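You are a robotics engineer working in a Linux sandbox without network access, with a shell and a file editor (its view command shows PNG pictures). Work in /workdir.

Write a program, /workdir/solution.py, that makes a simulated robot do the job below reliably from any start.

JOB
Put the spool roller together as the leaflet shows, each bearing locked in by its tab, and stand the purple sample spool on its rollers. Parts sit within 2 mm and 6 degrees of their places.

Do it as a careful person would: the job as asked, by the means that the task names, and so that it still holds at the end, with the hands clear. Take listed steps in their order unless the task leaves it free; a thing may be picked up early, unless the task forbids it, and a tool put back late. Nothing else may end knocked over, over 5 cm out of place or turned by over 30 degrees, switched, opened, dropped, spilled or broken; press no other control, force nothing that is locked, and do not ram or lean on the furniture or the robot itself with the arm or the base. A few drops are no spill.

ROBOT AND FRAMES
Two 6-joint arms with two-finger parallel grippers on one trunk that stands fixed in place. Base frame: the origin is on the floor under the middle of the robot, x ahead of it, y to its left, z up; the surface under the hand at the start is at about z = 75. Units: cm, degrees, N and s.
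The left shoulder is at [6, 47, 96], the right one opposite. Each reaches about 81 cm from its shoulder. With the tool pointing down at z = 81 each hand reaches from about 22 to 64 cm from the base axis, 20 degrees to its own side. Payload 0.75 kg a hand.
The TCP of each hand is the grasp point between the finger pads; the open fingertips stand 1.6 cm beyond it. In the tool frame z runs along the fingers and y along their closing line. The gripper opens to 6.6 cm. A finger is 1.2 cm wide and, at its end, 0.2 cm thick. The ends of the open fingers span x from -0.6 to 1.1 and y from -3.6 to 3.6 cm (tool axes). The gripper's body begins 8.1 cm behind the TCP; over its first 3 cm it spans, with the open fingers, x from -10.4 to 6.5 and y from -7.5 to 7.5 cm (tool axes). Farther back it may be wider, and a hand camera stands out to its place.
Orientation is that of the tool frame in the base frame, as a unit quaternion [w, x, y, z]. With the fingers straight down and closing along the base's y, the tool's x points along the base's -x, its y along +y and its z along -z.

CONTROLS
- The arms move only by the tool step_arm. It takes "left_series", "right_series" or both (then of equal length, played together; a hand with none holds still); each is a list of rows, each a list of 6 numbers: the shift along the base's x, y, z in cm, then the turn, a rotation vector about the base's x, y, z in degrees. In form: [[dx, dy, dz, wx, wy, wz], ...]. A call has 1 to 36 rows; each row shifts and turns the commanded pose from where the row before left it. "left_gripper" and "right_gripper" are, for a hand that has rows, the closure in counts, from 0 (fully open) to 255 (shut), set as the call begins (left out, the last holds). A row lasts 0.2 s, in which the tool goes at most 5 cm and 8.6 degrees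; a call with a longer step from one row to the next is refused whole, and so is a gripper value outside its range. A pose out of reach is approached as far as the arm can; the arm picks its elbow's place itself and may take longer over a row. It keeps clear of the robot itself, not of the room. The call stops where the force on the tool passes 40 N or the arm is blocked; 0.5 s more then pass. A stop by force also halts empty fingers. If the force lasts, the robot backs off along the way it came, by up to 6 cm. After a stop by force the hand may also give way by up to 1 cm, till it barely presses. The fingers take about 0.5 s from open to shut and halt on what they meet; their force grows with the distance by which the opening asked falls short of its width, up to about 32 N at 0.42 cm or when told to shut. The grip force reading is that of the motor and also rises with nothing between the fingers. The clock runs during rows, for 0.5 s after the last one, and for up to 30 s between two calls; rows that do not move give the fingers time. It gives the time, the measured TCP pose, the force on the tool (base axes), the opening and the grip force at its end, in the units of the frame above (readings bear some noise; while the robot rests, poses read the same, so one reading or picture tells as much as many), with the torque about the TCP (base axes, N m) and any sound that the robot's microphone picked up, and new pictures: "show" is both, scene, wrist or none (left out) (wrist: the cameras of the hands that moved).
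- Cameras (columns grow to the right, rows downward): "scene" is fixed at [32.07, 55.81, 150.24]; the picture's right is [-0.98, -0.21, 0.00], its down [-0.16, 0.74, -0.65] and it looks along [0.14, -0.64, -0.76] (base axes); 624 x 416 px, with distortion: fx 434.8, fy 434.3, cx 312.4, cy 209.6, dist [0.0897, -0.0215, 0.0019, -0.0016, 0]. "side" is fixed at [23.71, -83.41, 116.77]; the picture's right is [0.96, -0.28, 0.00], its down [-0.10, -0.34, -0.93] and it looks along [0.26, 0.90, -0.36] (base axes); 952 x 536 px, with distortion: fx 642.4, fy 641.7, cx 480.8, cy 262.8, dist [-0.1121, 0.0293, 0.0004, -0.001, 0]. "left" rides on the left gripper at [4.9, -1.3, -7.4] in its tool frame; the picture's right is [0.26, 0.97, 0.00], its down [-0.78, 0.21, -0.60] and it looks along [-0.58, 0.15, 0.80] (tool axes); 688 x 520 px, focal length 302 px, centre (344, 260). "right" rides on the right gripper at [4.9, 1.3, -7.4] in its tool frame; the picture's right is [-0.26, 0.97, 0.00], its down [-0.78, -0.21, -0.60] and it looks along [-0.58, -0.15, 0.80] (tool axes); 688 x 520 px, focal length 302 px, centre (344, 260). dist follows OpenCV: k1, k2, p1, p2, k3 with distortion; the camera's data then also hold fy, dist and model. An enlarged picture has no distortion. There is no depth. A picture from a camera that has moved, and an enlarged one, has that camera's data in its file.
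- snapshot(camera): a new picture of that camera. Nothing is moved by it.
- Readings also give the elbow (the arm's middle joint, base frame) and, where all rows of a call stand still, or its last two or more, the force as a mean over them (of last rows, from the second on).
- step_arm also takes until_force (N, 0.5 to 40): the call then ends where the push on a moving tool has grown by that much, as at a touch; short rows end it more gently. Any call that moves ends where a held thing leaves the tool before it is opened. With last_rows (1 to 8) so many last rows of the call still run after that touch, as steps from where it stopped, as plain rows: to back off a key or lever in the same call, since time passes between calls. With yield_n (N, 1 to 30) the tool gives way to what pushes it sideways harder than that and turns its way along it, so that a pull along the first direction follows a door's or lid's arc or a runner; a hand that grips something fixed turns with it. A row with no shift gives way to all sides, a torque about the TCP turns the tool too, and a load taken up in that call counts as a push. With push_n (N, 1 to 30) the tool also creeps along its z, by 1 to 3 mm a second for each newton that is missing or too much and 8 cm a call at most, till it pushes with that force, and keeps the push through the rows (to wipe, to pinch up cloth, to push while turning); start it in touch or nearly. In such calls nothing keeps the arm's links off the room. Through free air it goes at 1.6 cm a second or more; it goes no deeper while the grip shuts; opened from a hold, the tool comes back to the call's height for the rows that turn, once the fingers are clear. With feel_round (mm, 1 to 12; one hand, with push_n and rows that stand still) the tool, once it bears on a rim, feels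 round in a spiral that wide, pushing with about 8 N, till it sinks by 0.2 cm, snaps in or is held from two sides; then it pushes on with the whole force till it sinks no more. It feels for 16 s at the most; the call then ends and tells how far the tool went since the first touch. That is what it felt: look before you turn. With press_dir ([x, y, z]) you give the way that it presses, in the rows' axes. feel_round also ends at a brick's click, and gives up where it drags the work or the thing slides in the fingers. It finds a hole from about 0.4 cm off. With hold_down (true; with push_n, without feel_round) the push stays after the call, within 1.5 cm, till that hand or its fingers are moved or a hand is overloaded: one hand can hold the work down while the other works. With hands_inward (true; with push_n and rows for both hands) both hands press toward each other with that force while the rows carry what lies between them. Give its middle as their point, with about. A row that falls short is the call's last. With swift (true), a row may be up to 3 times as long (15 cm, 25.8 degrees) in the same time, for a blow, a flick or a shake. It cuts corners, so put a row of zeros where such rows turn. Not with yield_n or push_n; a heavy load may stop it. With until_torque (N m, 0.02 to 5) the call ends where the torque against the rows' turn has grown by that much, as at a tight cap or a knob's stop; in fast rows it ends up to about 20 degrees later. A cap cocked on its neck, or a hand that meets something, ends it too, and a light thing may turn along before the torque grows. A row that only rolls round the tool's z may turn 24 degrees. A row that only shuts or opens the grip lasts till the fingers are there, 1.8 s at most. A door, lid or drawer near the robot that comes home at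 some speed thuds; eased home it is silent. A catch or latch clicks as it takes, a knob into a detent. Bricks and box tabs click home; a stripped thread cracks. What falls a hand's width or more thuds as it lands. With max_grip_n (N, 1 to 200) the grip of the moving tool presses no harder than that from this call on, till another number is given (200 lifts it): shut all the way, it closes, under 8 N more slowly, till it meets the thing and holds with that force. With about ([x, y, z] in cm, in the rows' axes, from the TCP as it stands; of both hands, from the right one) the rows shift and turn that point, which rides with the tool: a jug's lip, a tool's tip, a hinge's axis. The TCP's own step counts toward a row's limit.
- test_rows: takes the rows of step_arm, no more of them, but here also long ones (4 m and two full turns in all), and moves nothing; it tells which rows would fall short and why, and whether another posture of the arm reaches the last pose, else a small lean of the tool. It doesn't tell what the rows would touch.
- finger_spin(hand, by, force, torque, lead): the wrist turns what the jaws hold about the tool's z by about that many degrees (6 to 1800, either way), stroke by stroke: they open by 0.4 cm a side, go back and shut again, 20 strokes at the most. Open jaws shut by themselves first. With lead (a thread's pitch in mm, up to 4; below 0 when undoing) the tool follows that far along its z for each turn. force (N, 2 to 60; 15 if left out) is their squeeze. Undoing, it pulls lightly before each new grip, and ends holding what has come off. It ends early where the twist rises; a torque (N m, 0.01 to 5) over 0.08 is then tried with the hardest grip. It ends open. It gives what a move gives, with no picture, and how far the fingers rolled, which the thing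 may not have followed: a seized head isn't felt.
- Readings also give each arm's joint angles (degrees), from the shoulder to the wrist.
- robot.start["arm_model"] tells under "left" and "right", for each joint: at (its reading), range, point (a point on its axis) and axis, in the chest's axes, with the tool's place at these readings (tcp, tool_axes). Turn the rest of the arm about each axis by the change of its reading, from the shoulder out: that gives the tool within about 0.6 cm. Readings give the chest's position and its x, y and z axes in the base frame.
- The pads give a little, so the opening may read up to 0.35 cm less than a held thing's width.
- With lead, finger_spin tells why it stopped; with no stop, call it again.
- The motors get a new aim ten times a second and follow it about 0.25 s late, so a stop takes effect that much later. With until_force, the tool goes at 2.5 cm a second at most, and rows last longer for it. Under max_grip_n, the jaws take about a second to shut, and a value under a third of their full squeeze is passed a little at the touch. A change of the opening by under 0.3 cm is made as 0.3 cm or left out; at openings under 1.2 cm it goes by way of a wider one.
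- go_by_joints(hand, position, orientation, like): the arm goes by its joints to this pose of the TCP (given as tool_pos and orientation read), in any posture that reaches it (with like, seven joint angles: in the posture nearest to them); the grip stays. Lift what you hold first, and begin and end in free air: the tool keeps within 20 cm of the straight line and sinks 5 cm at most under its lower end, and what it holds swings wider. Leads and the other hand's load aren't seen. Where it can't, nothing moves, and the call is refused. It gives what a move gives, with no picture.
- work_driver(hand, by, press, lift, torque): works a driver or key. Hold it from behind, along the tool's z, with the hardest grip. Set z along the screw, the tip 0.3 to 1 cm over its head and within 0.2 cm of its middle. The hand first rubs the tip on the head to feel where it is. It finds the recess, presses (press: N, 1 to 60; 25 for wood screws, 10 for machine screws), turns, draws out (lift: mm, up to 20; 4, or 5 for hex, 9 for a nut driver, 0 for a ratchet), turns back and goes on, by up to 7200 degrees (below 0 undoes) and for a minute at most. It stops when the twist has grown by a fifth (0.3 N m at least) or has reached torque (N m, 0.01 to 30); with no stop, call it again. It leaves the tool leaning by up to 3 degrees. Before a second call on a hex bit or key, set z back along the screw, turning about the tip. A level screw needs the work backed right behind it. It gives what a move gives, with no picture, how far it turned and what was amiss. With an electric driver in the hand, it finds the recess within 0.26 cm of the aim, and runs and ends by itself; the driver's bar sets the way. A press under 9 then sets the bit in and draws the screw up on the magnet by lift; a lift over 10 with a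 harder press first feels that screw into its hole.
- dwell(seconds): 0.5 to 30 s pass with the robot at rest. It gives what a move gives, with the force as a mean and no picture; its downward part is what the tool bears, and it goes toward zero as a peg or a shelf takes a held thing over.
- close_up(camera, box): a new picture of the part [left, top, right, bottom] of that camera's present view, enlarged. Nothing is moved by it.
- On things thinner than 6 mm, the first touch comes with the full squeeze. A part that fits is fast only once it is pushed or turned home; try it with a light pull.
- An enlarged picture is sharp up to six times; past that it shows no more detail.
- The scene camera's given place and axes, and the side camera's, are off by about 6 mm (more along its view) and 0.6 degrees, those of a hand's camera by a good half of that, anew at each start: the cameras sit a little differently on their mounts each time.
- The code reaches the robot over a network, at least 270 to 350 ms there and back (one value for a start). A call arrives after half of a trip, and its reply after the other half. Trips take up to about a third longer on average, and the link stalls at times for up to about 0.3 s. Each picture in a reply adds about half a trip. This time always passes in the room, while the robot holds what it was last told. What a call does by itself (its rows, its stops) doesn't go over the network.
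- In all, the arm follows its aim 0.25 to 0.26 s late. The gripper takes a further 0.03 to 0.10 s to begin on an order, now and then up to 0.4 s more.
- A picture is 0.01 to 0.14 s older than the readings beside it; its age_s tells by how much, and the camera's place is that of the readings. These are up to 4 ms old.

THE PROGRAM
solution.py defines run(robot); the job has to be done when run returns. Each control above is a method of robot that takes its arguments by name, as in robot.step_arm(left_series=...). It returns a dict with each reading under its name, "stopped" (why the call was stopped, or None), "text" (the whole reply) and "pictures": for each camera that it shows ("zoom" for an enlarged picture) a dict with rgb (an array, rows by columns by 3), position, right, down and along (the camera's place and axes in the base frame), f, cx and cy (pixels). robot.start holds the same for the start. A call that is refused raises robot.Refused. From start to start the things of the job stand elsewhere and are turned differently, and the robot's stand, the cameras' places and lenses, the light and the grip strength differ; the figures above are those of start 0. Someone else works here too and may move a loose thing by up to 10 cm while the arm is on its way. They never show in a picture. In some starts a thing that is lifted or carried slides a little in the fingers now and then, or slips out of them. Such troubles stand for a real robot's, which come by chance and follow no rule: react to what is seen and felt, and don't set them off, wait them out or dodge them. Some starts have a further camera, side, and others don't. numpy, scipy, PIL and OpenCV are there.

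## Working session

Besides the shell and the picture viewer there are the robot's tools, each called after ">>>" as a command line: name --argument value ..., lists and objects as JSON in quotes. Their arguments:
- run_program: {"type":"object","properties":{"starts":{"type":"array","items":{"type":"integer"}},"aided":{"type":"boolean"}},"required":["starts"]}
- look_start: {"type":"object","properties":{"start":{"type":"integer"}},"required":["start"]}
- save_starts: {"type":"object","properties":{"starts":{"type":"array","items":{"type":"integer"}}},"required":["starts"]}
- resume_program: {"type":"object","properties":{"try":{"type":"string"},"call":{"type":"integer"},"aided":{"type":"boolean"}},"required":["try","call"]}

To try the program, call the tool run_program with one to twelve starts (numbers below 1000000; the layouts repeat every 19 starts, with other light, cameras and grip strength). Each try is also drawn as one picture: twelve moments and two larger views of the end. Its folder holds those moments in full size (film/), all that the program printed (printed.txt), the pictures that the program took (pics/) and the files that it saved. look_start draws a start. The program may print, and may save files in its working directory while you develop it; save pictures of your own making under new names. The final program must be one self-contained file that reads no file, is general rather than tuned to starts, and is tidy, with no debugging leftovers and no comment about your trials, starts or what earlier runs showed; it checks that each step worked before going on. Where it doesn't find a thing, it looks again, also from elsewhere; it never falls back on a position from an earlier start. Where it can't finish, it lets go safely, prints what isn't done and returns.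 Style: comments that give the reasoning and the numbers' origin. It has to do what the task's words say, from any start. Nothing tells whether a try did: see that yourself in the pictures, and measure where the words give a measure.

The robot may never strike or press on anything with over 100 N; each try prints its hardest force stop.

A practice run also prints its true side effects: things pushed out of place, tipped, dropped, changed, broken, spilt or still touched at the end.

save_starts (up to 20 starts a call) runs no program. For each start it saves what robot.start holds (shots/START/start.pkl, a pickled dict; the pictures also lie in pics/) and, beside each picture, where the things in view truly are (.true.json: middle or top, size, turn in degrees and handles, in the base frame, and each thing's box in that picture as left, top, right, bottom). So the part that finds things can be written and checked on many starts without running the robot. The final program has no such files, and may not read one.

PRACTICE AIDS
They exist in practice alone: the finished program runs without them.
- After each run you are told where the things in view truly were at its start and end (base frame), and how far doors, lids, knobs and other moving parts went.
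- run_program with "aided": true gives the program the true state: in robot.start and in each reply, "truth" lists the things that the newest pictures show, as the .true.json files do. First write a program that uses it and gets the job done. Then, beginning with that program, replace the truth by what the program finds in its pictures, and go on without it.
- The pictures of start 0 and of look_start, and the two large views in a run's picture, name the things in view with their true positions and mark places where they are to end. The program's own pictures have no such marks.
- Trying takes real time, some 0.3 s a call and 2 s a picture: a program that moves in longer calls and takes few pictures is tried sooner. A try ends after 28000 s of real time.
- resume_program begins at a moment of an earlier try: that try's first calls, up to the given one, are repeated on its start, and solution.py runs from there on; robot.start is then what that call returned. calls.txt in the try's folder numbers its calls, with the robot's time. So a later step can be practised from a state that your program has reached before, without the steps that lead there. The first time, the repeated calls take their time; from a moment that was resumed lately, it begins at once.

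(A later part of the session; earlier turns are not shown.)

```bash
cd /workdir/dev; cat src/80_plan*; cat src/85_hands*
```

```text
HOVER = 7.0
BARRED = 100.0
DRAG = 5.0


def strain(arm, T):
    """How awkward a tool pose is: by its lean, the camera's slant and the room that the joints have left."""
    lean = angle(T[:3, 2], -UP)
    room = min(arm.room(T), arm.room(shifted(T, 4 * UP)), 4 * (62 - lean)) if lean < 67 else -99
    if room < 0:
        return BARRED * (1 - room / 8)
    slant = angle(T[:3, :3] @ ((PAD_X, 0, 2) - arm.mount[:3, 3]), -UP)
    return (lean / 30) ** 2 + max(0, slant - 50) / 15 + 0.3 * max(0, 10 - room) - 0.02 * arm.side * T[1, 3] + 1


def crowding(arm, T, gap, others):
    """A cost for how near the hand comes to other things at T, and where it hovers behind that."""
    cost, back = 0.0, back_off(T, HOVER)
    for bodies, least, wanted in ((arm.fingers(T, gap), 0.04, 0.35), (arm.bulk(T), 0.3, 1.3),
                                  (arm.fingers(back, OPEN) + arm.bulk(back), 0.3, 1.0)):
        room = clearance(bodies, others, wanted)
        if room < least:
            return BARRED * (1 + (least - room) / (least + 0.12))
        cost += 3 * ((wanted - room) / (wanted - least)) ** 2
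    return cost


def best_stance(arm, kind, poses, grasp, others, limit=BARRED):
    """The cheapest way under limit to have a grasp on a part at one of the poses: (cost, index, turn)."""
    found = [(strain(arm, T @ turn @ grasp.pose), i, turn) for i, T in enumerate(poses) for turn in TURNS[kind]
             if T[2, :3] @ turn[:3, :3] @ grasp.pose[:3, 2] < -0.45]
    best = (limit, None, None)
    for cost, i, turn in sorted(found, key=lambda f: f[0]):
        if cost >= best[0]:
            break
        cost += crowding(arm, poses[i] @ turn @ grasp.pose, grasp.gap, others)
        if cost < best[0]:
            best = (cost, i, turn)
    return best


Plan = collections.namedtuple('Plan', 'cost arm thing grasp')


def takes(bench, things, arms=None):
    """All ways to take one of the things, the cheapest first."""
    found = []
    for thing, arm in itertools.product(things, arms or bench.arms):
        others = bench.bodies(thing)
        for grasp in GRASPS[thing.kind]:
            cost, _, turn = best_stance(arm, thing.kind, [thing.T], grasp, others)
            if turn is not None:
                T = thing.T @ turn @ grasp.pose
                # What has been tried on this thing before, and so did not serve, comes last.
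                cost += 3 * sum(norm(apart(T, tried)[3:]) < 10 for tried in thing.tried)
                cost += grasp.cost + 0.003 * np.abs(arm.joints_for(T) - arm.q).max()
                found.append(Plan(cost, arm, thing, grasp._replace(pose=turn @ grasp.pose)))
    return sorted(found, key=lambda take: take.cost)


def best_plan(bench, options, goals):
    """The cheapest of these ways to take a thing with which it can be put at one of the goals, or None."""
    best, limit = None, BARRED
    for take in options:
        if take.cost >= limit:
            break
        cost, i, _ = best_stance(take.arm, take.thing.kind, goals, take.grasp, bench.bodies(take.thing), limit - take.cost)
        if i is not None:
            limit = take.cost + cost
            best = take._replace(cost=limit)
    return best


def free_spots(bench, thing):
    """Poses in which the thing could lie clear of all else: on the trays, or on the bench between them."""
    middle = (bench.trays[0][:3, 3] + bench.trays[1][:3, 3]) / 2
    places = [carry(tray, (x, y, 0)) for y in (3.1, 15) for x in (0, -3, 3, -6, 6) for tray in bench.trays[::-1]]
    places += [np.r_[middle[:2] + (x, y), TABLE] for x in (-2, -5, 2, 6, 10) for y in (-8.8, 8.8, 0, -3, 3)]
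    others, front = bench.bodies(thing), bench.front()
    # A tab would topple off its blade or its head.
    rests = 1 if thing.kind is TAB else None
    return [T for place in places for T in thing.kind.poses(place, 30, rests) if carry(T, thing.shape.skin)[:, 0].min() > front
            and clearance([(thing.shape, shifted(T, 0.45 * UP))], others, 0.4) >= 0.4]


def relay_plan(bench, things, goals):
    """Where no grasp suits both ends: a way to put a thing down so that one does, as (plan, spot)."""
    found = []
    for thing in things:
        options, now = takes(bench, [thing])[:12], thing.T
        for spot in free_spots(bench, thing) if options else []:
            first = best_plan(bench, options, [spot])
            thing.T = spot
            second = first and best_plan(bench, takes(bench, [thing]), goals)
            thing.T = now
            if second:
                found.append((first._replace(cost=first.cost + second.cost), spot))
            if len(found) >= 5:
                break
        if found:
            return min(found, key=lambda f: f[0].cost)
    return None, None


def hook_plan(bench, base, goal):
    """How to drag the base a step toward the goal, as (arm, tool pose with the tips in a slot, way)."""
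    others, found = bench.bodies(base), []
    straight = unit((goal[:3, 3] - base.T[:3, 3]) * (1, 1, 0))
    ways = [rot(turn * UP) @ straight for turn in (0, 20, -20, 40, -40, 60, -60, 80, -80)]
    way = max(ways, key=lambda way: min(clearance([(base.shape, shifted(base.T, step * way + 0.8 * UP))], others, 0.5)
                                        for step in (DRAG / 2, DRAG)))
    for arm, x, y in itertools.product(bench.arms, (-4.4, -2.2, 0, 2.2, 4.4), (-SLOT_Y, SLOT_Y)):
        point = carry(base.T, (x, y, BASE_TOP - 0.2))
        # Hooked beside or behind its middle, the base would swing round.
        swinging = 2 * angle((point - base.T[:3, 3]) * (1, 1, 0), way) / 45
        for turn, lean, m in itertools.product((-25, 0, 25), (20, 35, 48, 56), (1, -1)):
            ahead = -arm.sight(point, turn, lean)
            T = grasp_pose(point, m * unit(np.cross(UP, ahead)), ahead, 0)
            found.append((swinging + strain(arm, T) + strain(arm, shifted(T, DRAG * way)), arm, T))
    for cost, arm, T in sorted(found, key=lambda f: f[0]):
        if cost < BARRED and all(crowding(arm, shifted(T, step * way), 0, others) < 4 for step in (0, DRAG)):
            return arm, T, way
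    raise Failed('the base is out of reach')


class Place:
    """Where a part belongs, in the base's axes; its anchors are the places of the parts that hold it."""

    def __init__(self, kind, T, anchors):
        self.kind, self.T, self.anchors, self.thing = kind, T, anchors, None

    @property
    def out(self):
        """How far out from the middle of its frame a bearing sits."""
        return CRADLE_Y + (inv(self.T) @ self.thing.seat)[1, 3]

    @property
    def home(self):
        return self.kind is not BEARING or self.out < BEARING_Y + 0.06


CRADLE_Y, BEARING_Y, RAILS_Y, TAB_Y, TAB_Z = 1.45, 0.2, 1.19, 0.75, 2.8


def leaflet(base):
    """The places of all parts, in the leaflet's order and in the groups that are built together."""
    frames = [Place(FRAME, flip @ pose(at=(0, SLOT_Y, SLOT_FLOOR)), [base]) for flip in FLIPS]
    rollers = [Place(ROLLER, pose(at=(x, 0, SLOT_FLOOR + SEAT_Z)), frames) for x in (-SEAT_X, SEAT_X)]
    bearings = [[Place(BEARING, frame.T @ pose(at=(m * x, CRADLE_Y, SEAT_Z)), [frame]) for frame, m in zip(frames, (1, -1))]
                for x in (-SEAT_X, SEAT_X)]
    tabs = [Place(TAB, frame.T @ pose(at=(x, TAB_Y, TAB_Z)), [frame]) for frame in frames for x in (-SEAT_X, SEAT_X)]
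    guide = Place(GUIDE, pose(at=(HOLE_X, 0, SLOT_FLOOR)), [base])
    spool = Place(SPOOL, pose(at=(0, 0, SLOT_FLOOR + SEAT_Z + math.sqrt((6.47 + 0.9) ** 2 - SEAT_X ** 2))), frames + rollers)
    return [frames, rollers, *bearings, tabs, [guide], [spool]]


class Hands(Bench):
    """Taking a part, carrying it and letting it go."""

    def loose(self, kind):
        return [thing for thing in self.all(kind) if thing.seat is None]

    def fetch(self, kind, goals):
        """Take a loose part of this kind so that it can be put at one of the goals; gives the arm."""
        for arm in self.arms:
            # An empty hand needs under 0.3 degrees; more means that the robot's aim has strayed from ours.
            if np.abs(arm.sag).max() > 0.45:
                arm.take_aim()
                arm.sag = np.zeros(6)
        for _ in range(6):
            if not self.loose(kind):
                self.survey()
            things = self.loose(kind)
            # One that lies where a part is to go would be in the way of the others.
            things = [thing for thing in things if any(norm(thing.centre - carry(T, kind.shape.centre))
                                                       < 2 * kind.shape.radius for T in goals)] or things
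            plan, spot = best_plan(self, takes(self, things), goals), None
            if plan is None:
                plan, spot = relay_plan(self, things, goals)
            if plan is None and kind is BASE:
                self.drag(things[0], goals[0])
                continue
            if plan is None:
                self.find_again(things[0])
                raise Failed(f'no grasp suits the {kind.name}')
            plan = self.approach(plan, goals if spot is None else [spot])
            if plan:
                self.take(plan)
                if spot is None:
                    return plan.arm
                self.put_down(plan.arm, [spot])
        raise Failed(f'the {kind.name} does not come to lie handily')

    def drag(self, base, goal):
        """Draw a base that no grasp reaches toward the goal, with the shut fingertips hooked into a slot."""
        arm, T, way = hook_plan(self, base, goal)
        self.travel(arm, back_off(T, HOVER))
        arm.move(shifted(T, 1.5 * UP), gap=0, rest=3)
        arm.glide(T)
        # The base slides at 3 N; as much again from above keeps the tips from riding out of the slot.
        play({arm: arm.pressing(shifted(T, DRAG * way), 3 * (way - UP), 15)})
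        arm.press(np.zeros(3))
        arm.move(shifted(arm.tool, 4 * UP), speed=1)
        base.T = shifted(base.T, DRAG * way)
        self.find_again(base)

    def approach(self, plan, goals):
        """Hover over the thing and look; gives the plan that suits what is seen there, or None."""
        arm, thing = plan.arm, plan.thing
        for _ in range(3):
            self.travel(arm, self.vantage(arm, back_off(thing.T @ plan.grasp.pose, HOVER), thing.shape, thing.T, 0.75, thing))
            if not self.look_round(arm, thing):
                before = thing.centre
                self.find_again(thing)
                if norm(thing.centre - before) > 0.6:
                    return None
            plan = best_plan(self, takes(self, [thing], [arm]), goals)
            if plan is None or norm(apart(thing.T @ plan.grasp.pose, arm.tool)[3:]) < 25:
                break
        return plan

    def take(self, plan):
        _, arm, thing, grasp = plan
        T = thing.T @ grasp.pose
        thing.tried.append(T)
        if norm(arm.tool[:3, 3] - back_off(T, HOVER)[:3, 3]) > 2:
            self.travel(arm, back_off(T, HOVER))
        arm.grip(grasp.gap)
        arm.move(back_off(T, 2.2), speed=1.5)
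        picture = arm.picture(thing.centre, thing.shape.radius + 0.8)
        others = self.blockers(arm, picture, thing)
        if (picture.coloured(thing.kind, thing.T, others, 1.0) < (0.1 if thing.kind.painted else 0.35)
                and picture.fit(thing.shape, thing.T, spread([0.1] * 3 + [1] * 3), others, 5)[2] < 0.8):
            raise Failed(f'the {thing.kind.name} is no longer there')
        for back in (1.0, 0):
            arm.move(back_off(T, back), speed=0.5, rest=1)
            arm.settle(back_off(T, back))
        if norm(carry(arm.tool, PAD) - carry(T, PAD)) > 0.35:
            raise Failed(f'the fingers do not get round the {thing.kind.name}')
        arm.grip(0)
        if abs(arm.gap + 0.08 - grasp.width) > 0.25:
            arm.grip(grasp.gap)
            raise Failed(f'the fingers shut to the wrong width for the {thing.kind.name}')
        # The pads centre and square the part; what is off along them stays.
        x, _, z, _, turn, _ = apart(inv(T) @ arm.tool, np.eye(4))
        arm.take_up(thing, grasp, inv(grasp.pose @ pose((0, turn, 0), (x, 0, z))))
        arm.move(shifted(arm.tool, 2.5 * UP), speed=0.6, learn=0.6)

    def see_hold(self, arm):
        """Measure how the part sits in the fingers; gives False if it has slid."""
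        kind, shape = arm.held.kind, arm.held.shape
        picture = arm.picture(carry(arm.tool @ arm.hold, shape.centre), shape.radius + 0.8)
        T0, pads = arm.tool @ arm.hold, arm.tool @ pose(at=PAD)
        others = arm.fingers() + self.bodies()
        # The camera looks along a tab and can't tell its turn or distance; those are known from when it was taken.
        play = np.array([2, 6, 2]) * (0.02 if kind is TAB else 1)

        def fit_from(turns, shifts):
            starts = [pads @ pose((0, turn, 0), (x, 0, z)) @ inv(pads) @ T0 for turn in turns for x, z in shifts]
            return picture.best_fit(kind, starts, [spread([give, 0.04, give, *play], T0, pads) for give in (0.06, 0.2)], others)

        fit = fit_from([0], [(0, 0)] + [(-0.15, 0), (0.15, 0)] * (kind is TAB))
        if kind is not TAB and not picture.shows(kind, fit[0], fit[2] + 0.04, others, 0):
            slid = fit_from((0, -9, 9, -18, 18, -30, 30), ((0, 0), (-0.4, 0), (0.4, 0), (0, 0.5)))
            if picture.merit(kind, slid, others) > picture.merit(kind, fit, others) + 0.1:
                fit = slid
        T, info, share = fit
        least = 0.45 if kind is TAB or (kind is BEARING and picture.steely(T, others)) else 0.6
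        if share < least or picture.coloured(kind, T, others, 1.0) < 0.3 * (not kind.painted):
            raise Failed(f'the {kind.name} does not show between the fingers')
        if kind is TAB:
            sight = np.r_[unit(pads[:3, 3] - picture.camera[:3, 3]), 0, 0, 0]
            info = blurred(info, np.outer(sight, sight) + spread([0.03] * 6))
        sinking = spread([0, 0, 0 if kind is TAB else 0.2, 0, 0, 0])
        fused, misfit = fuse(T0, spread([0.08, 0.04, 0.08, *play * (1, 0.5, 1)], T0, pads) + sinking, T, info)
        arm.hold = inv(arm.tool) @ (fused if misfit < 4 or kind is TAB else T)
        step = apart(arm.tool @ arm.hold, T0)
        return norm(step[:3]) < 0.5 and norm(step[3:]) < 8

    def bring(self, arm, goals, height):
        """Carry the held part to that height over the handiest of the goals; gives its index."""
        for _ in range(3):
            _, i, turn = best_stance(arm, arm.held.kind, goals, arm.grasp._replace(pose=inv(arm.hold)), self.bodies(), 1.4 * BARRED)
            if i is None:
                raise Failed(f'the {arm.held.kind.name} sits badly in the fingers')
            arm.hold = arm.hold @ inv(turn)
            self.travel(arm, shifted(goals[i], height * UP) @ inv(arm.hold))
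            if self.see_hold(arm):
                return i
        raise Failed(f'the {arm.held.kind.name} keeps sliding')

    def let_go(self, arm):
        """Ease off, open as far as there is room, and draw back: the hand strays by up to 4 mm as it starts."""
        thing = arm.held
        arm.unload()
        # A bearing is hardly pressed on, and a slip of the hand could pull it off its cradle.
        if thing.kind is not BEARING:
            arm.press(np.zeros(3))
        T, others = arm.tool, self.bodies()
        gaps = [arm.grasp.gap + more for more in (0, 0.6, 1.2) if arm.grasp.gap + more <= OPEN]
        arm.grip(max(gaps, key=lambda gap: 0.1 * gap + min(0.3, clearance(arm.fingers(T, gap), others))))
        arm.put_off()
        if thing.kind is BEARING:
            # Straight up, so that a finger that brushes it does not draw it off its cradle.
            arm.move(shifted(T, 2 * UP), speed=0.5, rest=0)
        arm.move(back_off(T, HOVER), speed=1.2)
        arm.grip(OPEN)

    def lower(self, arm, T):
        """Set the held part down, with the tool at T."""
        thing = arm.held
        arm.move(shifted(T, 0.7 * UP), speed=1)
        arm.settle(shifted(T, 0.7 * UP))
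        arm.glide(shifted(T, -0.25 * UP))
        self.let_go(arm)
        if not self.look(arm, thing, 1.2):
            self.find_again(thing)

    def put_down(self, arm, spots):
        self.lower(arm, spots[self.bring(arm, spots, 2.5)] @ inv(arm.hold))

    def put_aside(self, arm):
        """Lay the held part at a free spot: in a way in which it rests, or else just as it hangs."""
        spots = free_spots(self, arm.held)
        try:
            return self.put_down(arm, spots)
        except Failed:
            if not arm.held:
                raise
        others = self.bodies()
        for spot, R in itertools.product(spots, [arm.tool[:3, :3]] + [rot(yaw * UP) @ DOWN for yaw in range(0, 360, 45)]):
            low = min(carry(U, shape.skin)[:, 2].min() for shape, U in arm.fingers(pose(R)) + arm.load(pose(R)))
            middle, floor = carry(spot, arm.held.shape.centre), carry(spot, arm.held.shape.skin)[:, 2].min()
            T = pose(R, np.r_[(middle - carry(pose(R) @ arm.hold, arm.held.shape.centre))[:2], floor - low])
            if arm.room(T) > 0 and clearance(arm.body(shifted(T, 0.5 * UP), arm.grasp.gap), others, 0.4) >= 0.4:
                self.travel(arm, shifted(T, 2.5 * UP))
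                return self.lower(arm, T)
        raise Failed(f'there is no room to lay the {arm.held.kind.name} down')
```

```bash
cd /workdir/dev; cat src/90_job*
```

```text
RIMS = {FRAME: 0.9, ROLLER: 2.9, BEARING: 0.5, TAB: 2.2, GUIDE: 0.9, SPOOL: 0.44}
DITHER = [(0, 0)] * 3 + [*polygon(0, 0.07, 4), (0, 0), *polygon(0, 0.12, 6), (0, 0), *polygon(0, 0.18, 6)]
PUSH_WAY = rot((-48, 0, 0)) @ -UP
# A bearing is short for its width: pushed at its middle it tips over, and then binds like a drawer.
# So it is pushed low, and in rounds, as it comes free when the push lets up: (height, righting, force).
PUSH_ROUNDS = ((-0.3, 3, 1), (-0.45, 3, 2), (0, 0, 2), (-0.3, 0, 4))
STAND_BY = (4.5, 2.8)
PUSHES = [grasp_pose(np.array([0, 0.45, -0.11]), m * np.cross(X, PUSH_WAY), PUSH_WAY, 0) for m in (1, -1)]


class Pusher:
    """One hand's shut fingertips before a bearing. Places are where the bearing's middle would be if it touched them."""

    def __init__(self, arm, place, base):
        self.arm, self.axis = arm, base @ place.T @ pose(at=-CRADLE_Y * Y)
        self.stance = min(PUSHES, key=lambda P: strain(arm, self.axis @ P))
        self.out, self.trim, self.spot = place.out, np.zeros(3), np.zeros(3)
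        self.proud = -(inv(place.T) @ place.thing.seat)[:3, 1] * (1, 0, 1)

    def choose_spot(self, height, righting):
        """Push at that height, and toward the side of a canted bearing that stands proud; cradle and rails set the limits."""
        self.spot = np.clip(height * UP + righting * self.proud, (-0.2, 0, -0.45), (0.2, 0, 0.5))

    def tool(self, out, up=0.0):
        return self.axis @ pose(at=self.spot + self.trim + (0, out, up)) @ self.stance

    @property
    def tip(self):
        return (inv(self.axis) @ self.arm.tool @ inv(self.stance))[:3, 3]


def push(pushers, step, force):
    """Move both tips in by step, and press with force besides; gives their mean distance from the frames' middles."""
    play({p.arm: p.arm.pressing(p.tool(p.tip[1] - step), -force * p.axis[:3, 1]) for p in pushers})
    for p in pushers:
        p.trim -= (p.tip - p.spot) * (0.6, 0, 0.5)
    return np.mean([p.tip[1] for p in pushers])


class Job(Hands):
    """Building the spool roller."""

    def __init__(self, robot):
        super().__init__(robot)
        self.foot = Place(BASE, np.eye(4), [])
        self.groups = leaflet(self.foot)

    @property
    def base(self):
        return self.foot.thing

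    def built(self):
        return [thing for thing in self.things if thing.seat is not None]

    def set_base(self, T):
        for thing in self.built():
            thing.T = T @ thing.seat

    def place_base(self):
        if self.missing([BASE]):
            self.survey()
        base, = self.all(BASE)
        (x, y), (u, v) = (tray[:2, 3] for tray in self.trays)
        middle = (max(min(x, u) - 3.4, 34), (y + v) / 2 - np.clip((y + v) / 2, -1.5, 1.5), TABLE)
        goals = [pose((0, 0, turn), middle) for turn in ((0, 180) if middle[0] < 42 else (0,))]

        def handy():
            return any(norm(step[:3]) < 3 and abs(step[5]) < 15 for step in (apart(goal, base.T) for goal in goals))

        if self.holder() and self.holder().held is not base and not handy():
            self.put_aside(self.holder())
        if any(arm.held is base for arm in self.arms) or not handy():
            self.put_down(self.holder() or self.fetch(BASE, goals), goals)
        if not handy():
            raise Failed('the base does not stand where both arms can work at it')
        self.foot.thing, base.seat = base, np.eye(4)

    def holder(self):
        return next((arm for arm in self.arms if arm.held), None)

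    def facing(self, thing):
        """The arm on a built-in part's side of the base, which can look into the housings there."""
        return self.left if thing.centre[1] > self.base.centre[1] else self.right

    def see_assembly(self, arm, anchors, reach=1.2, turns=(0, -4, 4)):
        """Find what is built so far, and then the anchors alone; gives whether both show."""
        built = self.built()
        whole = joined(FRAME if len(built) > 1 else BASE, [(t.shape, t.seat) for t in built])
        part = joined(anchors[0].kind, [(place.thing.shape, place.thing.seat) for place in anchors])
        picture = arm.picture(carry(self.base.T, part.shape.centre), part.shape.radius + reach)
        guesses = [about(self.base.centre, (0, 0, turn)) @ level(self.base.T, TABLE) for turn in turns]
        T, _, share = picture.match(whole, guesses, reach, self.blockers(arm, picture, *built), 2)
        if share < 0.6:
            return False
        self.set_base(T)
        # The base lies flat, but a frame sways in its slot.
        start, sway = (level(T, T[2, 3]), 0.2) if part.name == 'base' else (T, 2)
        T, info, share = picture.best_fit(part, [start], [spread([0.2, 0.2, 0.2, sway, sway, 2])],
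                                          self.blockers(arm, picture, *(place.thing for place in anchors)))
        if share < 0.6:
            return False
        self.set_base(fuse(level(T, TABLE), spread([1, 1, 0.08, 1, 1, 5]), T, info)[0])
        return True

    def locate(self, arm, anchors):
        """See the assembly from where the arm is, or from beside that if the load is in the way."""
        here, things = arm.tool, [place.thing for place in anchors]
        T = self.vantage(arm, here, Group([(t.shape, t.seat) for t in things]), self.base.T, 0.4, *things)
        if norm(T[:3, 3] - here[:3, 3]) > 1:
            self.travel(arm, T, alone=False)
        if self.see_assembly(arm, anchors):
            return
        for turn, arm in itertools.product((10, 170, 80, -70), sorted(self.arms, key=lambda arm: bool(arm.held))):
            if self.view(arm, self.base.centre, arm.sight(self.base.centre, turn, 20), 36):
                if self.see_assembly(arm, [self.foot], 12, range(0, 360, 8)):
                    if len(self.built()) == 1:
                        # While nothing stands on it, it can be put back.
                        self.base.seat, self.foot.thing = None, None
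                    raise Failed('the base has been moved')
        raise Failed('the base is not to be found')

    def tool_for(self, arm, place, *by, motion=np.eye(4)):
        """The tool's pose that has the held part so far from its place, in the place's axes."""
        return self.base.T @ place.T @ pose(at=by) @ motion @ inv(arm.hold)

    def offset(self, arm, place):
        return (inv(self.base.T @ place.T) @ arm.tool @ arm.hold)[:3, 3]

    def line_up(self, arm, place):
        """See where the place is now, and hover over it."""
        self.locate(arm, place.anchors)
        T = self.tool_for(arm, place, 0, 0, RIMS[place.kind] + 2)
        if norm(T[:3, 3] - arm.tool[:3, 3]) > 1:
            self.travel(arm, T)

    def aim_anew(self, arm, place):
        arm.move(self.tool_for(arm, place, 0, 0, RIMS[place.kind] + 2), speed=1)
        if not self.see_hold(arm):
            raise Failed(f'the {place.kind.name} has slid')
        self.line_up(arm, place)

    def lean_on(self, arm, place, T, force):
        """Go to the tool pose T, and push on from there with a force in the place's axes."""
        play({arm: arm.pressing(T, (self.base.T @ place.T)[:3, :3] @ force, 5)})

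    def peck(self, arm, place):
        """Lower the part on its place till it sinks past the rim."""
        rim, trim, doubt = RIMS[place.kind], np.zeros(2), 0
        for dither in DITHER:
            if doubt >= 4:
                self.aim_anew(arm, place)
                doubt = 0
            x, y = dither - trim
            arm.move(self.tool_for(arm, place, x, y, rim + 0.8), speed=1, rest=1)
            arm.glide(self.tool_for(arm, place, x, y, rim + 0.1))
            miss = self.offset(arm, place)[:2] - dither
            if norm(miss) > 0.6:
                raise Failed(f'the {place.kind.name} is held off its place')
            trim += 0.6 * miss
            if norm(miss) > 0.15:
                continue
            arm.glide(self.tool_for(arm, place, x, y, rim - 0.55))
            if self.offset(arm, place)[2] > rim - 0.28:
                arm.press(-5 * UP)
            sunk = rim - self.offset(arm, place)[2]
            if sunk > 0.28:
                return self.seat(arm, place)
            # A part that has sunk with one end only may have turned in the fingers.
            doubt += 4 if sunk > 0.15 else 1
        raise Failed(f'the {place.kind.name} does not go in')

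    def tilt_in(self, arm, place):
        """One flange goes in first and is laid against its frame; that leaves room for the other."""
        def tool(side, up, tilt, y):
            return self.tool_for(arm, place, 0, y * side, up, motion=about((0, -3 * side, 0), (tilt * side, 0, 0)))

        side = min((1, -1), key=lambda side: strain(arm, tool(side, 2.1, 12, 0)))
        arm.move(tool(side, 3.3, 12, 0.15))
        arm.settle(tool(side, 3.3, 12, 0.15), carry(arm.hold, (0, -3 * side, -1.3)))
        for step in ((2.1, 12, 0.15), (2.05, 12, -0.2), (1.9, 0, -0.15), (1.0, 0, -0.05)):
            arm.glide(tool(side, *step))
        if self.offset(arm, place)[2] > 2.3:
            raise Failed('the roller does not go in')
        self.seat(arm, place)

    def cradle(self, arm, place):
        """Set the bearing on its cradle, as far in as the rails let the fingers.

        It goes in just above the cradle and then straight down: dragged, it would turn in the fingers.
        """
        tips = np.vstack([finger_sections(side)[0] for side in (-1, 1)])
        inmost = CRADLE_Y + carry(inv(arm.hold), tips)[:, 1].min()
        wanted = np.array([0, np.clip(RAILS_Y + 0.13 - inmost, 0.02, 0.1)])
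        arm.move(self.tool_for(arm, place, 0, 0.6, 2.2), rest=1)
        arm.move(self.tool_for(arm, place, 0, 0.5, 0.8), speed=0.8)
        x, y = wanted
        for slack in (0.07, 0.09, 0.11, 0.13, 0.15):
            arm.glide(self.tool_for(arm, place, x, y, 0.45))
            arm.settle(self.tool_for(arm, place, x, y, 0.45))
            self.lean_on(arm, place, self.tool_for(arm, place, x, y, 0), -0.5 * UP)
            *miss, z = self.offset(arm, place) - (*wanted, 0)
            if z > 0.1:
                self.lean_on(arm, place, self.tool_for(arm, place, x, y, 0), -1.2 * UP)
                *miss, z = self.offset(arm, place) - (*wanted, 0)
            if abs(miss[0]) < 0.3 and -0.2 < miss[1] < slack and z < 2 * slack:
                return
            x, y = np.clip((x, y) - 0.5 * np.array(miss), wanted - 0.2, wanted + 0.2)
        raise Failed('the bearing does not lie in its cradle')

    def corner_in(self, arm, place):
        """One corner of the blade dips in first and finds the frame's face and its post; then the other follows.

        The channel is only 0.5 mm wider and 0.6 mm thicker than the blade, less than the joints scatter.
        """
        def tool(side, x, y, dip, tilt, swing=0.0):
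            """The first corner so far toward its post, out and under the rim; the other one raised and swung out."""
            turn = np.array([0, tilt, -swing]) * side
            return self.tool_for(arm, place, x * side, y, RIMS[TAB] - dip, motion=about((1.5 * side, 0, 0), turn))

        def corner():
            tab = inv(self.base.T @ place.T) @ arm.tool @ arm.hold
            return carry(tab, (1.5 * side, 0, 0)) * (side, 1, 1) - (1.5, 0, RIMS[TAB])

        side = min((1, -1), key=lambda side: strain(arm, tool(side, 0, 0, 0, 18)))
        # How far the tab hangs out of the fingers shows by a touch on top of the frame.
        arm.move(tool(side, -0.4, -TAB_Y, -0.9, 18), speed=1.5)
        arm.settle(tool(side, -0.4, -TAB_Y, -0.9, 18))
        arm.glide(tool(side, -0.4, -TAB_Y, 0.35, 18))
        arm.hold = inv(arm.tool) @ shifted(arm.tool @ arm.hold, -np.clip(corner()[2], -0.2, 0.6) * UP)
        arm.glide(tool(side, -0.4, -TAB_Y, -0.6, 18), tool(side, -0.75, 0.45, -0.6, 18), speed=0.6)
        arm.settle(tool(side, -0.75, 0.45, -0.6, 18), carry(arm.hold, (1.5 * side, 0, 0)))
        arm.glide(tool(side, -0.75, 0.45, 0.55, 18), speed=0.35)
        # The frame sways in its slot, by up to 4 mm at the top, before it stops the blade.
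        face = 0.3
        for count in range(6):
            self.lean_on(arm, place, tool(side, -0.75, face - 0.18, 0.55, 18), -0.4 * Y)
            before, face = face, corner()[1]
            # Friction in the joints can feel like the face, so a stop well short of it has to be repeated.
            if face > before - 0.08 and (face < 0.1 or count > 1):
                break
        if not -0.75 < face < 0.35 or corner()[2] > -0.25:
            raise Failed('the tab does not find the face of the frame')
        # 1 N holds the blade to its post; twice that would push the base along.
        hug = np.array([0.9 * side, -0.4, 0])
        self.lean_on(arm, place, tool(side, -0.15, face, 0.55, 18), hug)
        # The second corner clears its post from a tilt of 10 degrees on, if swung from 1 degree in to 2 out.
        for swing in (0.7, 3, -1.5, 5):
            for x, dip, tilt in ((-0.08, 0.42, 10), (-0.03, 0.42, 5), (-0.03, 0.85, 3.5)):
                self.lean_on(arm, place, tool(side, x, face, dip, tilt, swing), hug)
            if corner()[2] < -0.42:
                break
        else:
            raise Failed('the tab does not go in')
        self.lean_on(arm, place, tool(side, 0, face + 0.05, 1.1, 0, swing / 2), -UP)
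        if corner()[2] > -0.75:
            # It stands on the bearing, 5 mm under the rim: lift it, and go down along the rails' lips instead.
            for dip, down in ((0.3, 0), (1.1, 1)):
                self.lean_on(arm, place, tool(side, 0, face + 0.3, dip, 0), (0, 0.6, -down))
        if corner()[1] > face + 0.5:
            raise Failed('the tab is not between its rails')
        self.seat(arm, place)

    def seat(self, arm, place):
        """Go down to the seat in steps too short to build up much force, and rock the part if it binds."""
        x, y, top = self.offset(arm, place)
        for z in np.linspace(top, -0.2, 1 + math.ceil(abs(top + 0.2) / 0.8))[1:]:
            arm.glide(self.tool_for(arm, place, x, y, z), speed=0.35)
            if self.offset(arm, place)[2] > z + 0.45:
                break
        for x, y in ((0, 0), (1, 0), (-1, 0), (0, 1), (0, -1), (0, 0)):
            if self.offset(arm, place)[2] < 0.15:
                return
            arm.press(self.base.T[:3, :3] @ (1.5 * x, 1.5 * y, -6))
        # Less than this may be a slide in the fingers. Drawn out again, a part that is home could
        # wedge and take the whole assembly along; so it is let go, and the picture decides.
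        if self.offset(arm, place)[2] > 0.8:
            raise Failed(f'the {place.kind.name} does not go down')

    def build_in(self, group):
        """Put one more part of this group at its place."""
        free, kind = [place for place in group if not place.thing], group[0].kind
        goals = [self.base.T @ place.T for place in free]
        arm = self.holder() or self.fetch(kind, goals)
        place, thing = free[self.bring(arm, goals, RIMS[kind] + 2)], arm.held
        self.line_up(arm, place)
        {ROLLER: self.tilt_in, BEARING: self.cradle, TAB: self.corner_in}.get(kind, self.peck)(arm, place)
        self.let_go(arm)
        place.thing, thing.seat = thing, place.T
        self.inspect(arm, place)

    def sits(self, arm, place):
        """Whether a picture shows the part at its place, or None if it shows too little of it.

        A bearing may be anywhere along its cradle, and canted. The spool has play between the
        rollers' flanges, but leans only where it stands on one of them.
        """
        thing, kind, T0 = place.thing, place.kind, self.base.T @ place.T
        picture = arm.picture(thing.centre, thing.shape.radius + 1.1)
        others = self.blockers(arm, picture, thing)
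        starts, play, cant = [np.eye(4)], 0.08, 2
        if kind is BEARING:
            ways = [(y, 0, 0) for y in np.arange(BEARING_Y, 1.9, 0.27)] + [(0.5, *turn) for turn in polygon(0, 13, 8)]
            starts, play, cant = [pose((x, 0, z), (y - CRADLE_Y) * Y) for y, x, z in ways], 2, 20
        elif kind is SPOOL:
            starts, play, cant = [pose(at=y * Y) for y in (-0.2, 0, 0.2)], 0.15, 0.6
        fit = picture.best_fit(kind, [T0 @ T for T in starts], [spread([0.05, 0.1, 0.05, 3, 3, 3], T0)], others)

        def believed(view):
            # In the shade an empty housing is as red as a seal, and has a round edge too.
            return picture.shows(kind, fit[0], fit[2], others, view) and (kind is not BEARING or picture.steely(fit[0], others))

        if kind is BEARING and not believed(0):
            slumped = [T0 @ pose((x, 0, z)) for x in (-20, 10, 25, 40) for z in (-25, 0, 25)]
            fit = max(fit, picture.match(kind, slumped, 0.8, others), key=lambda fit: picture.merit(kind, fit, others))
        T, misfit = fuse(T0, spread([0.08, play, 0.08, cant, cant, cant], T0), *fit[:2])
        if misfit > 4 or not believed(0.3):
            return None if picture.in_view(kind.shape, fit[0], others) < 0.36 else False
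        if kind is BEARING:
            thing.seat = inv(self.base.T) @ T
            self.set_base(self.base.T)
        return True

    def inspect(self, arm, place):
        """Check that a part sits at its place, from other sides too if need be; else note where it is."""
        thing, doubts = place.thing, 0
        for turn in (None, -40, 10, -80):
            if turn is None:
                view, hiding = View(arm.tool @ arm.mount), arm.fingers() + self.bodies(thing)
                if norm(view.camera[:3, 3] - thing.centre) > 30 or view.in_view(thing.shape, thing.T, hiding) < 0.25:
                    continue
            else:
                arm = self.facing(thing)
                if not self.view(arm, thing.centre, arm.sight(thing.centre, turn, 38), 14 + 2 * thing.shape.radius):
                    continue
            self.locate(arm, place.anchors)
            verdict = self.sits(arm, place)
            if verdict:
                return
            doubts += verdict is False
        if doubts:
            place.thing, thing.seat = None, None
            if not self.look(arm, thing, 1.5):
                self.find_again(thing)
            raise Failed(f'the {thing.kind.name} does not sit right')

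    def stand_by(self, pushers):
        """Bring each hand before the bearing on its side; the nearer one first, as it is in the other's way."""
        for p in sorted(pushers, key=lambda p: norm((p.arm.tool[:3, 3] - self.base.centre)[:2])):
            self.travel(p.arm, p.tool(*STAND_BY), alone=False)

    def push_home(self, pair):
        """Push two facing bearings in with both hands at once, so that the base stays where it is."""
        pair, pushers = sorted(pair, key=lambda place: -place.thing.centre[1]), []
        self.stand_by([Pusher(arm, place, self.base.T) for arm, place in zip(self.arms, pair)])
        for arm, place in zip(self.arms, pair):
            self.inspect(arm, place)
            pushers.append(Pusher(arm, place, self.base.T))
        self.stand_by(pushers)
        for p in pushers:
            p.choose_spot(*PUSH_ROUNDS[0][:2])
            p.arm.move(p.tool(p.out + 1.6, 1.0), gap=0, rest=3)
            p.arm.move(p.tool(p.out + 0.6), speed=1)
            p.arm.settle(p.tool(p.out + 0.6))
        for height, righting, force in PUSH_ROUNDS:
            least, idle = math.inf, 0
            for p in pushers:
                p.choose_spot(height, righting)
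            while idle < 2:
                out = push(pushers, 0.3 if 1.2 < least < math.inf else 0.14, force if idle else 0.3)
                least, idle = min(least, out), idle + 1 if out > least - 0.04 else 0
            push(pushers, -0.3, 0)
            if least < BEARING_Y - 0.03:
                break
        for p in pushers:
            p.arm.glide(p.tool(max(1.5, p.tip[1] + 0.5), 0.4), speed=0.5)
            p.arm.move(p.tool(*STAND_BY))
            p.arm.grip(OPEN)
        # The push squeezes the frames too, which may shift the other pair.
        self.inspect_bearings()
        if not all(place.home for place in pair):
            raise Failed('a bearing does not go home')

    def inspect_bearings(self):
        for place in itertools.chain(*self.groups):
            if place.kind is BEARING and place.thing:
                self.inspect(self.facing(place.thing), place)

    def get_ready(self):
        for arm in self.arms:
            arm.take_aim()
        for arm in self.arms:
            self.park(arm)
        self.calibrate()
        self.survey()

    def next_step(self):
        """The first thing in the leaflet's order that is not done, as a function, or None."""
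        if not self.trays:
            return self.get_ready
        if not self.base:
            return self.place_base
        for group in self.groups:
            if not all(place.thing for place in group):
                return functools.partial(self.build_in, group)
            if not all(place.home for place in group):
                return functools.partial(self.push_home, group)
        return None

    def recover(self, failures):
        """Draw back from where a step failed, and see to a part that is lost or won't go in."""
        for arm in self.arms:
            thing, T = arm.held, arm.tool
            if thing and arm.gap < arm.grasp.width / 2:
                arm.put_off()
                thing.T = thing.kind.settled(thing.T, self.floor(thing.centre, thing.kind))
                arm.move(shifted(T, 3 * UP), speed=1)
                self.find_again(thing)
            elif T[2, 3] < TABLE + 9 or clearance(arm.body(T, arm.gap), self.bodies()) < 1:
                arm.move(shifted(T, 3 * UP) if thing else back_off(T, 4), speed=1)
        if self.holder() and failures % 3 == 0:
            kind = self.holder().held.kind
            self.put_aside(self.holder())
            if kind is TAB and failures:
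                # A bearing that has crept out would bar the tab's way.
                self.inspect_bearings()

    def work(self):
        """Do step after step; one that fails is taken up again from what is seen then."""
        in_a_row = 0
        for _ in range(30):
            try:
                if in_a_row:
                    self.recover(in_a_row)
                while step := self.next_step():
                    step()
                    in_a_row = 0
                return
            except Exception as trouble:
                print('Trying again:', trouble)
                in_a_row += 1
                if in_a_row > 9:
                    return

    def leave(self):
        """Lay down what a hand still holds, and take both hands out of the way."""
        for _ in range(3):
            try:
                if self.next_step():
                    self.recover(0)
                for arm in sorted(self.arms, key=lambda arm: abs(arm.tool[1, 3])):
                    self.park(arm)
                return
            except Exception as trouble:
                print('While drawing back:', trouble)

    def undone(self):
        places = [self.foot, *itertools.chain(*self.groups)]
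        return collections.Counter(place.kind.name for place in places if not (place.thing and place.home))


def run(robot):
    job = Job(robot)
    job.work()
    job.leave()
    if job.undone():
        print('Not in place:', ', '.join(f'{count} x {name}' for name, count in job.undone().items()))
    else:
        print('The spool roller is put together, and the spool stands on its rollers.')
```

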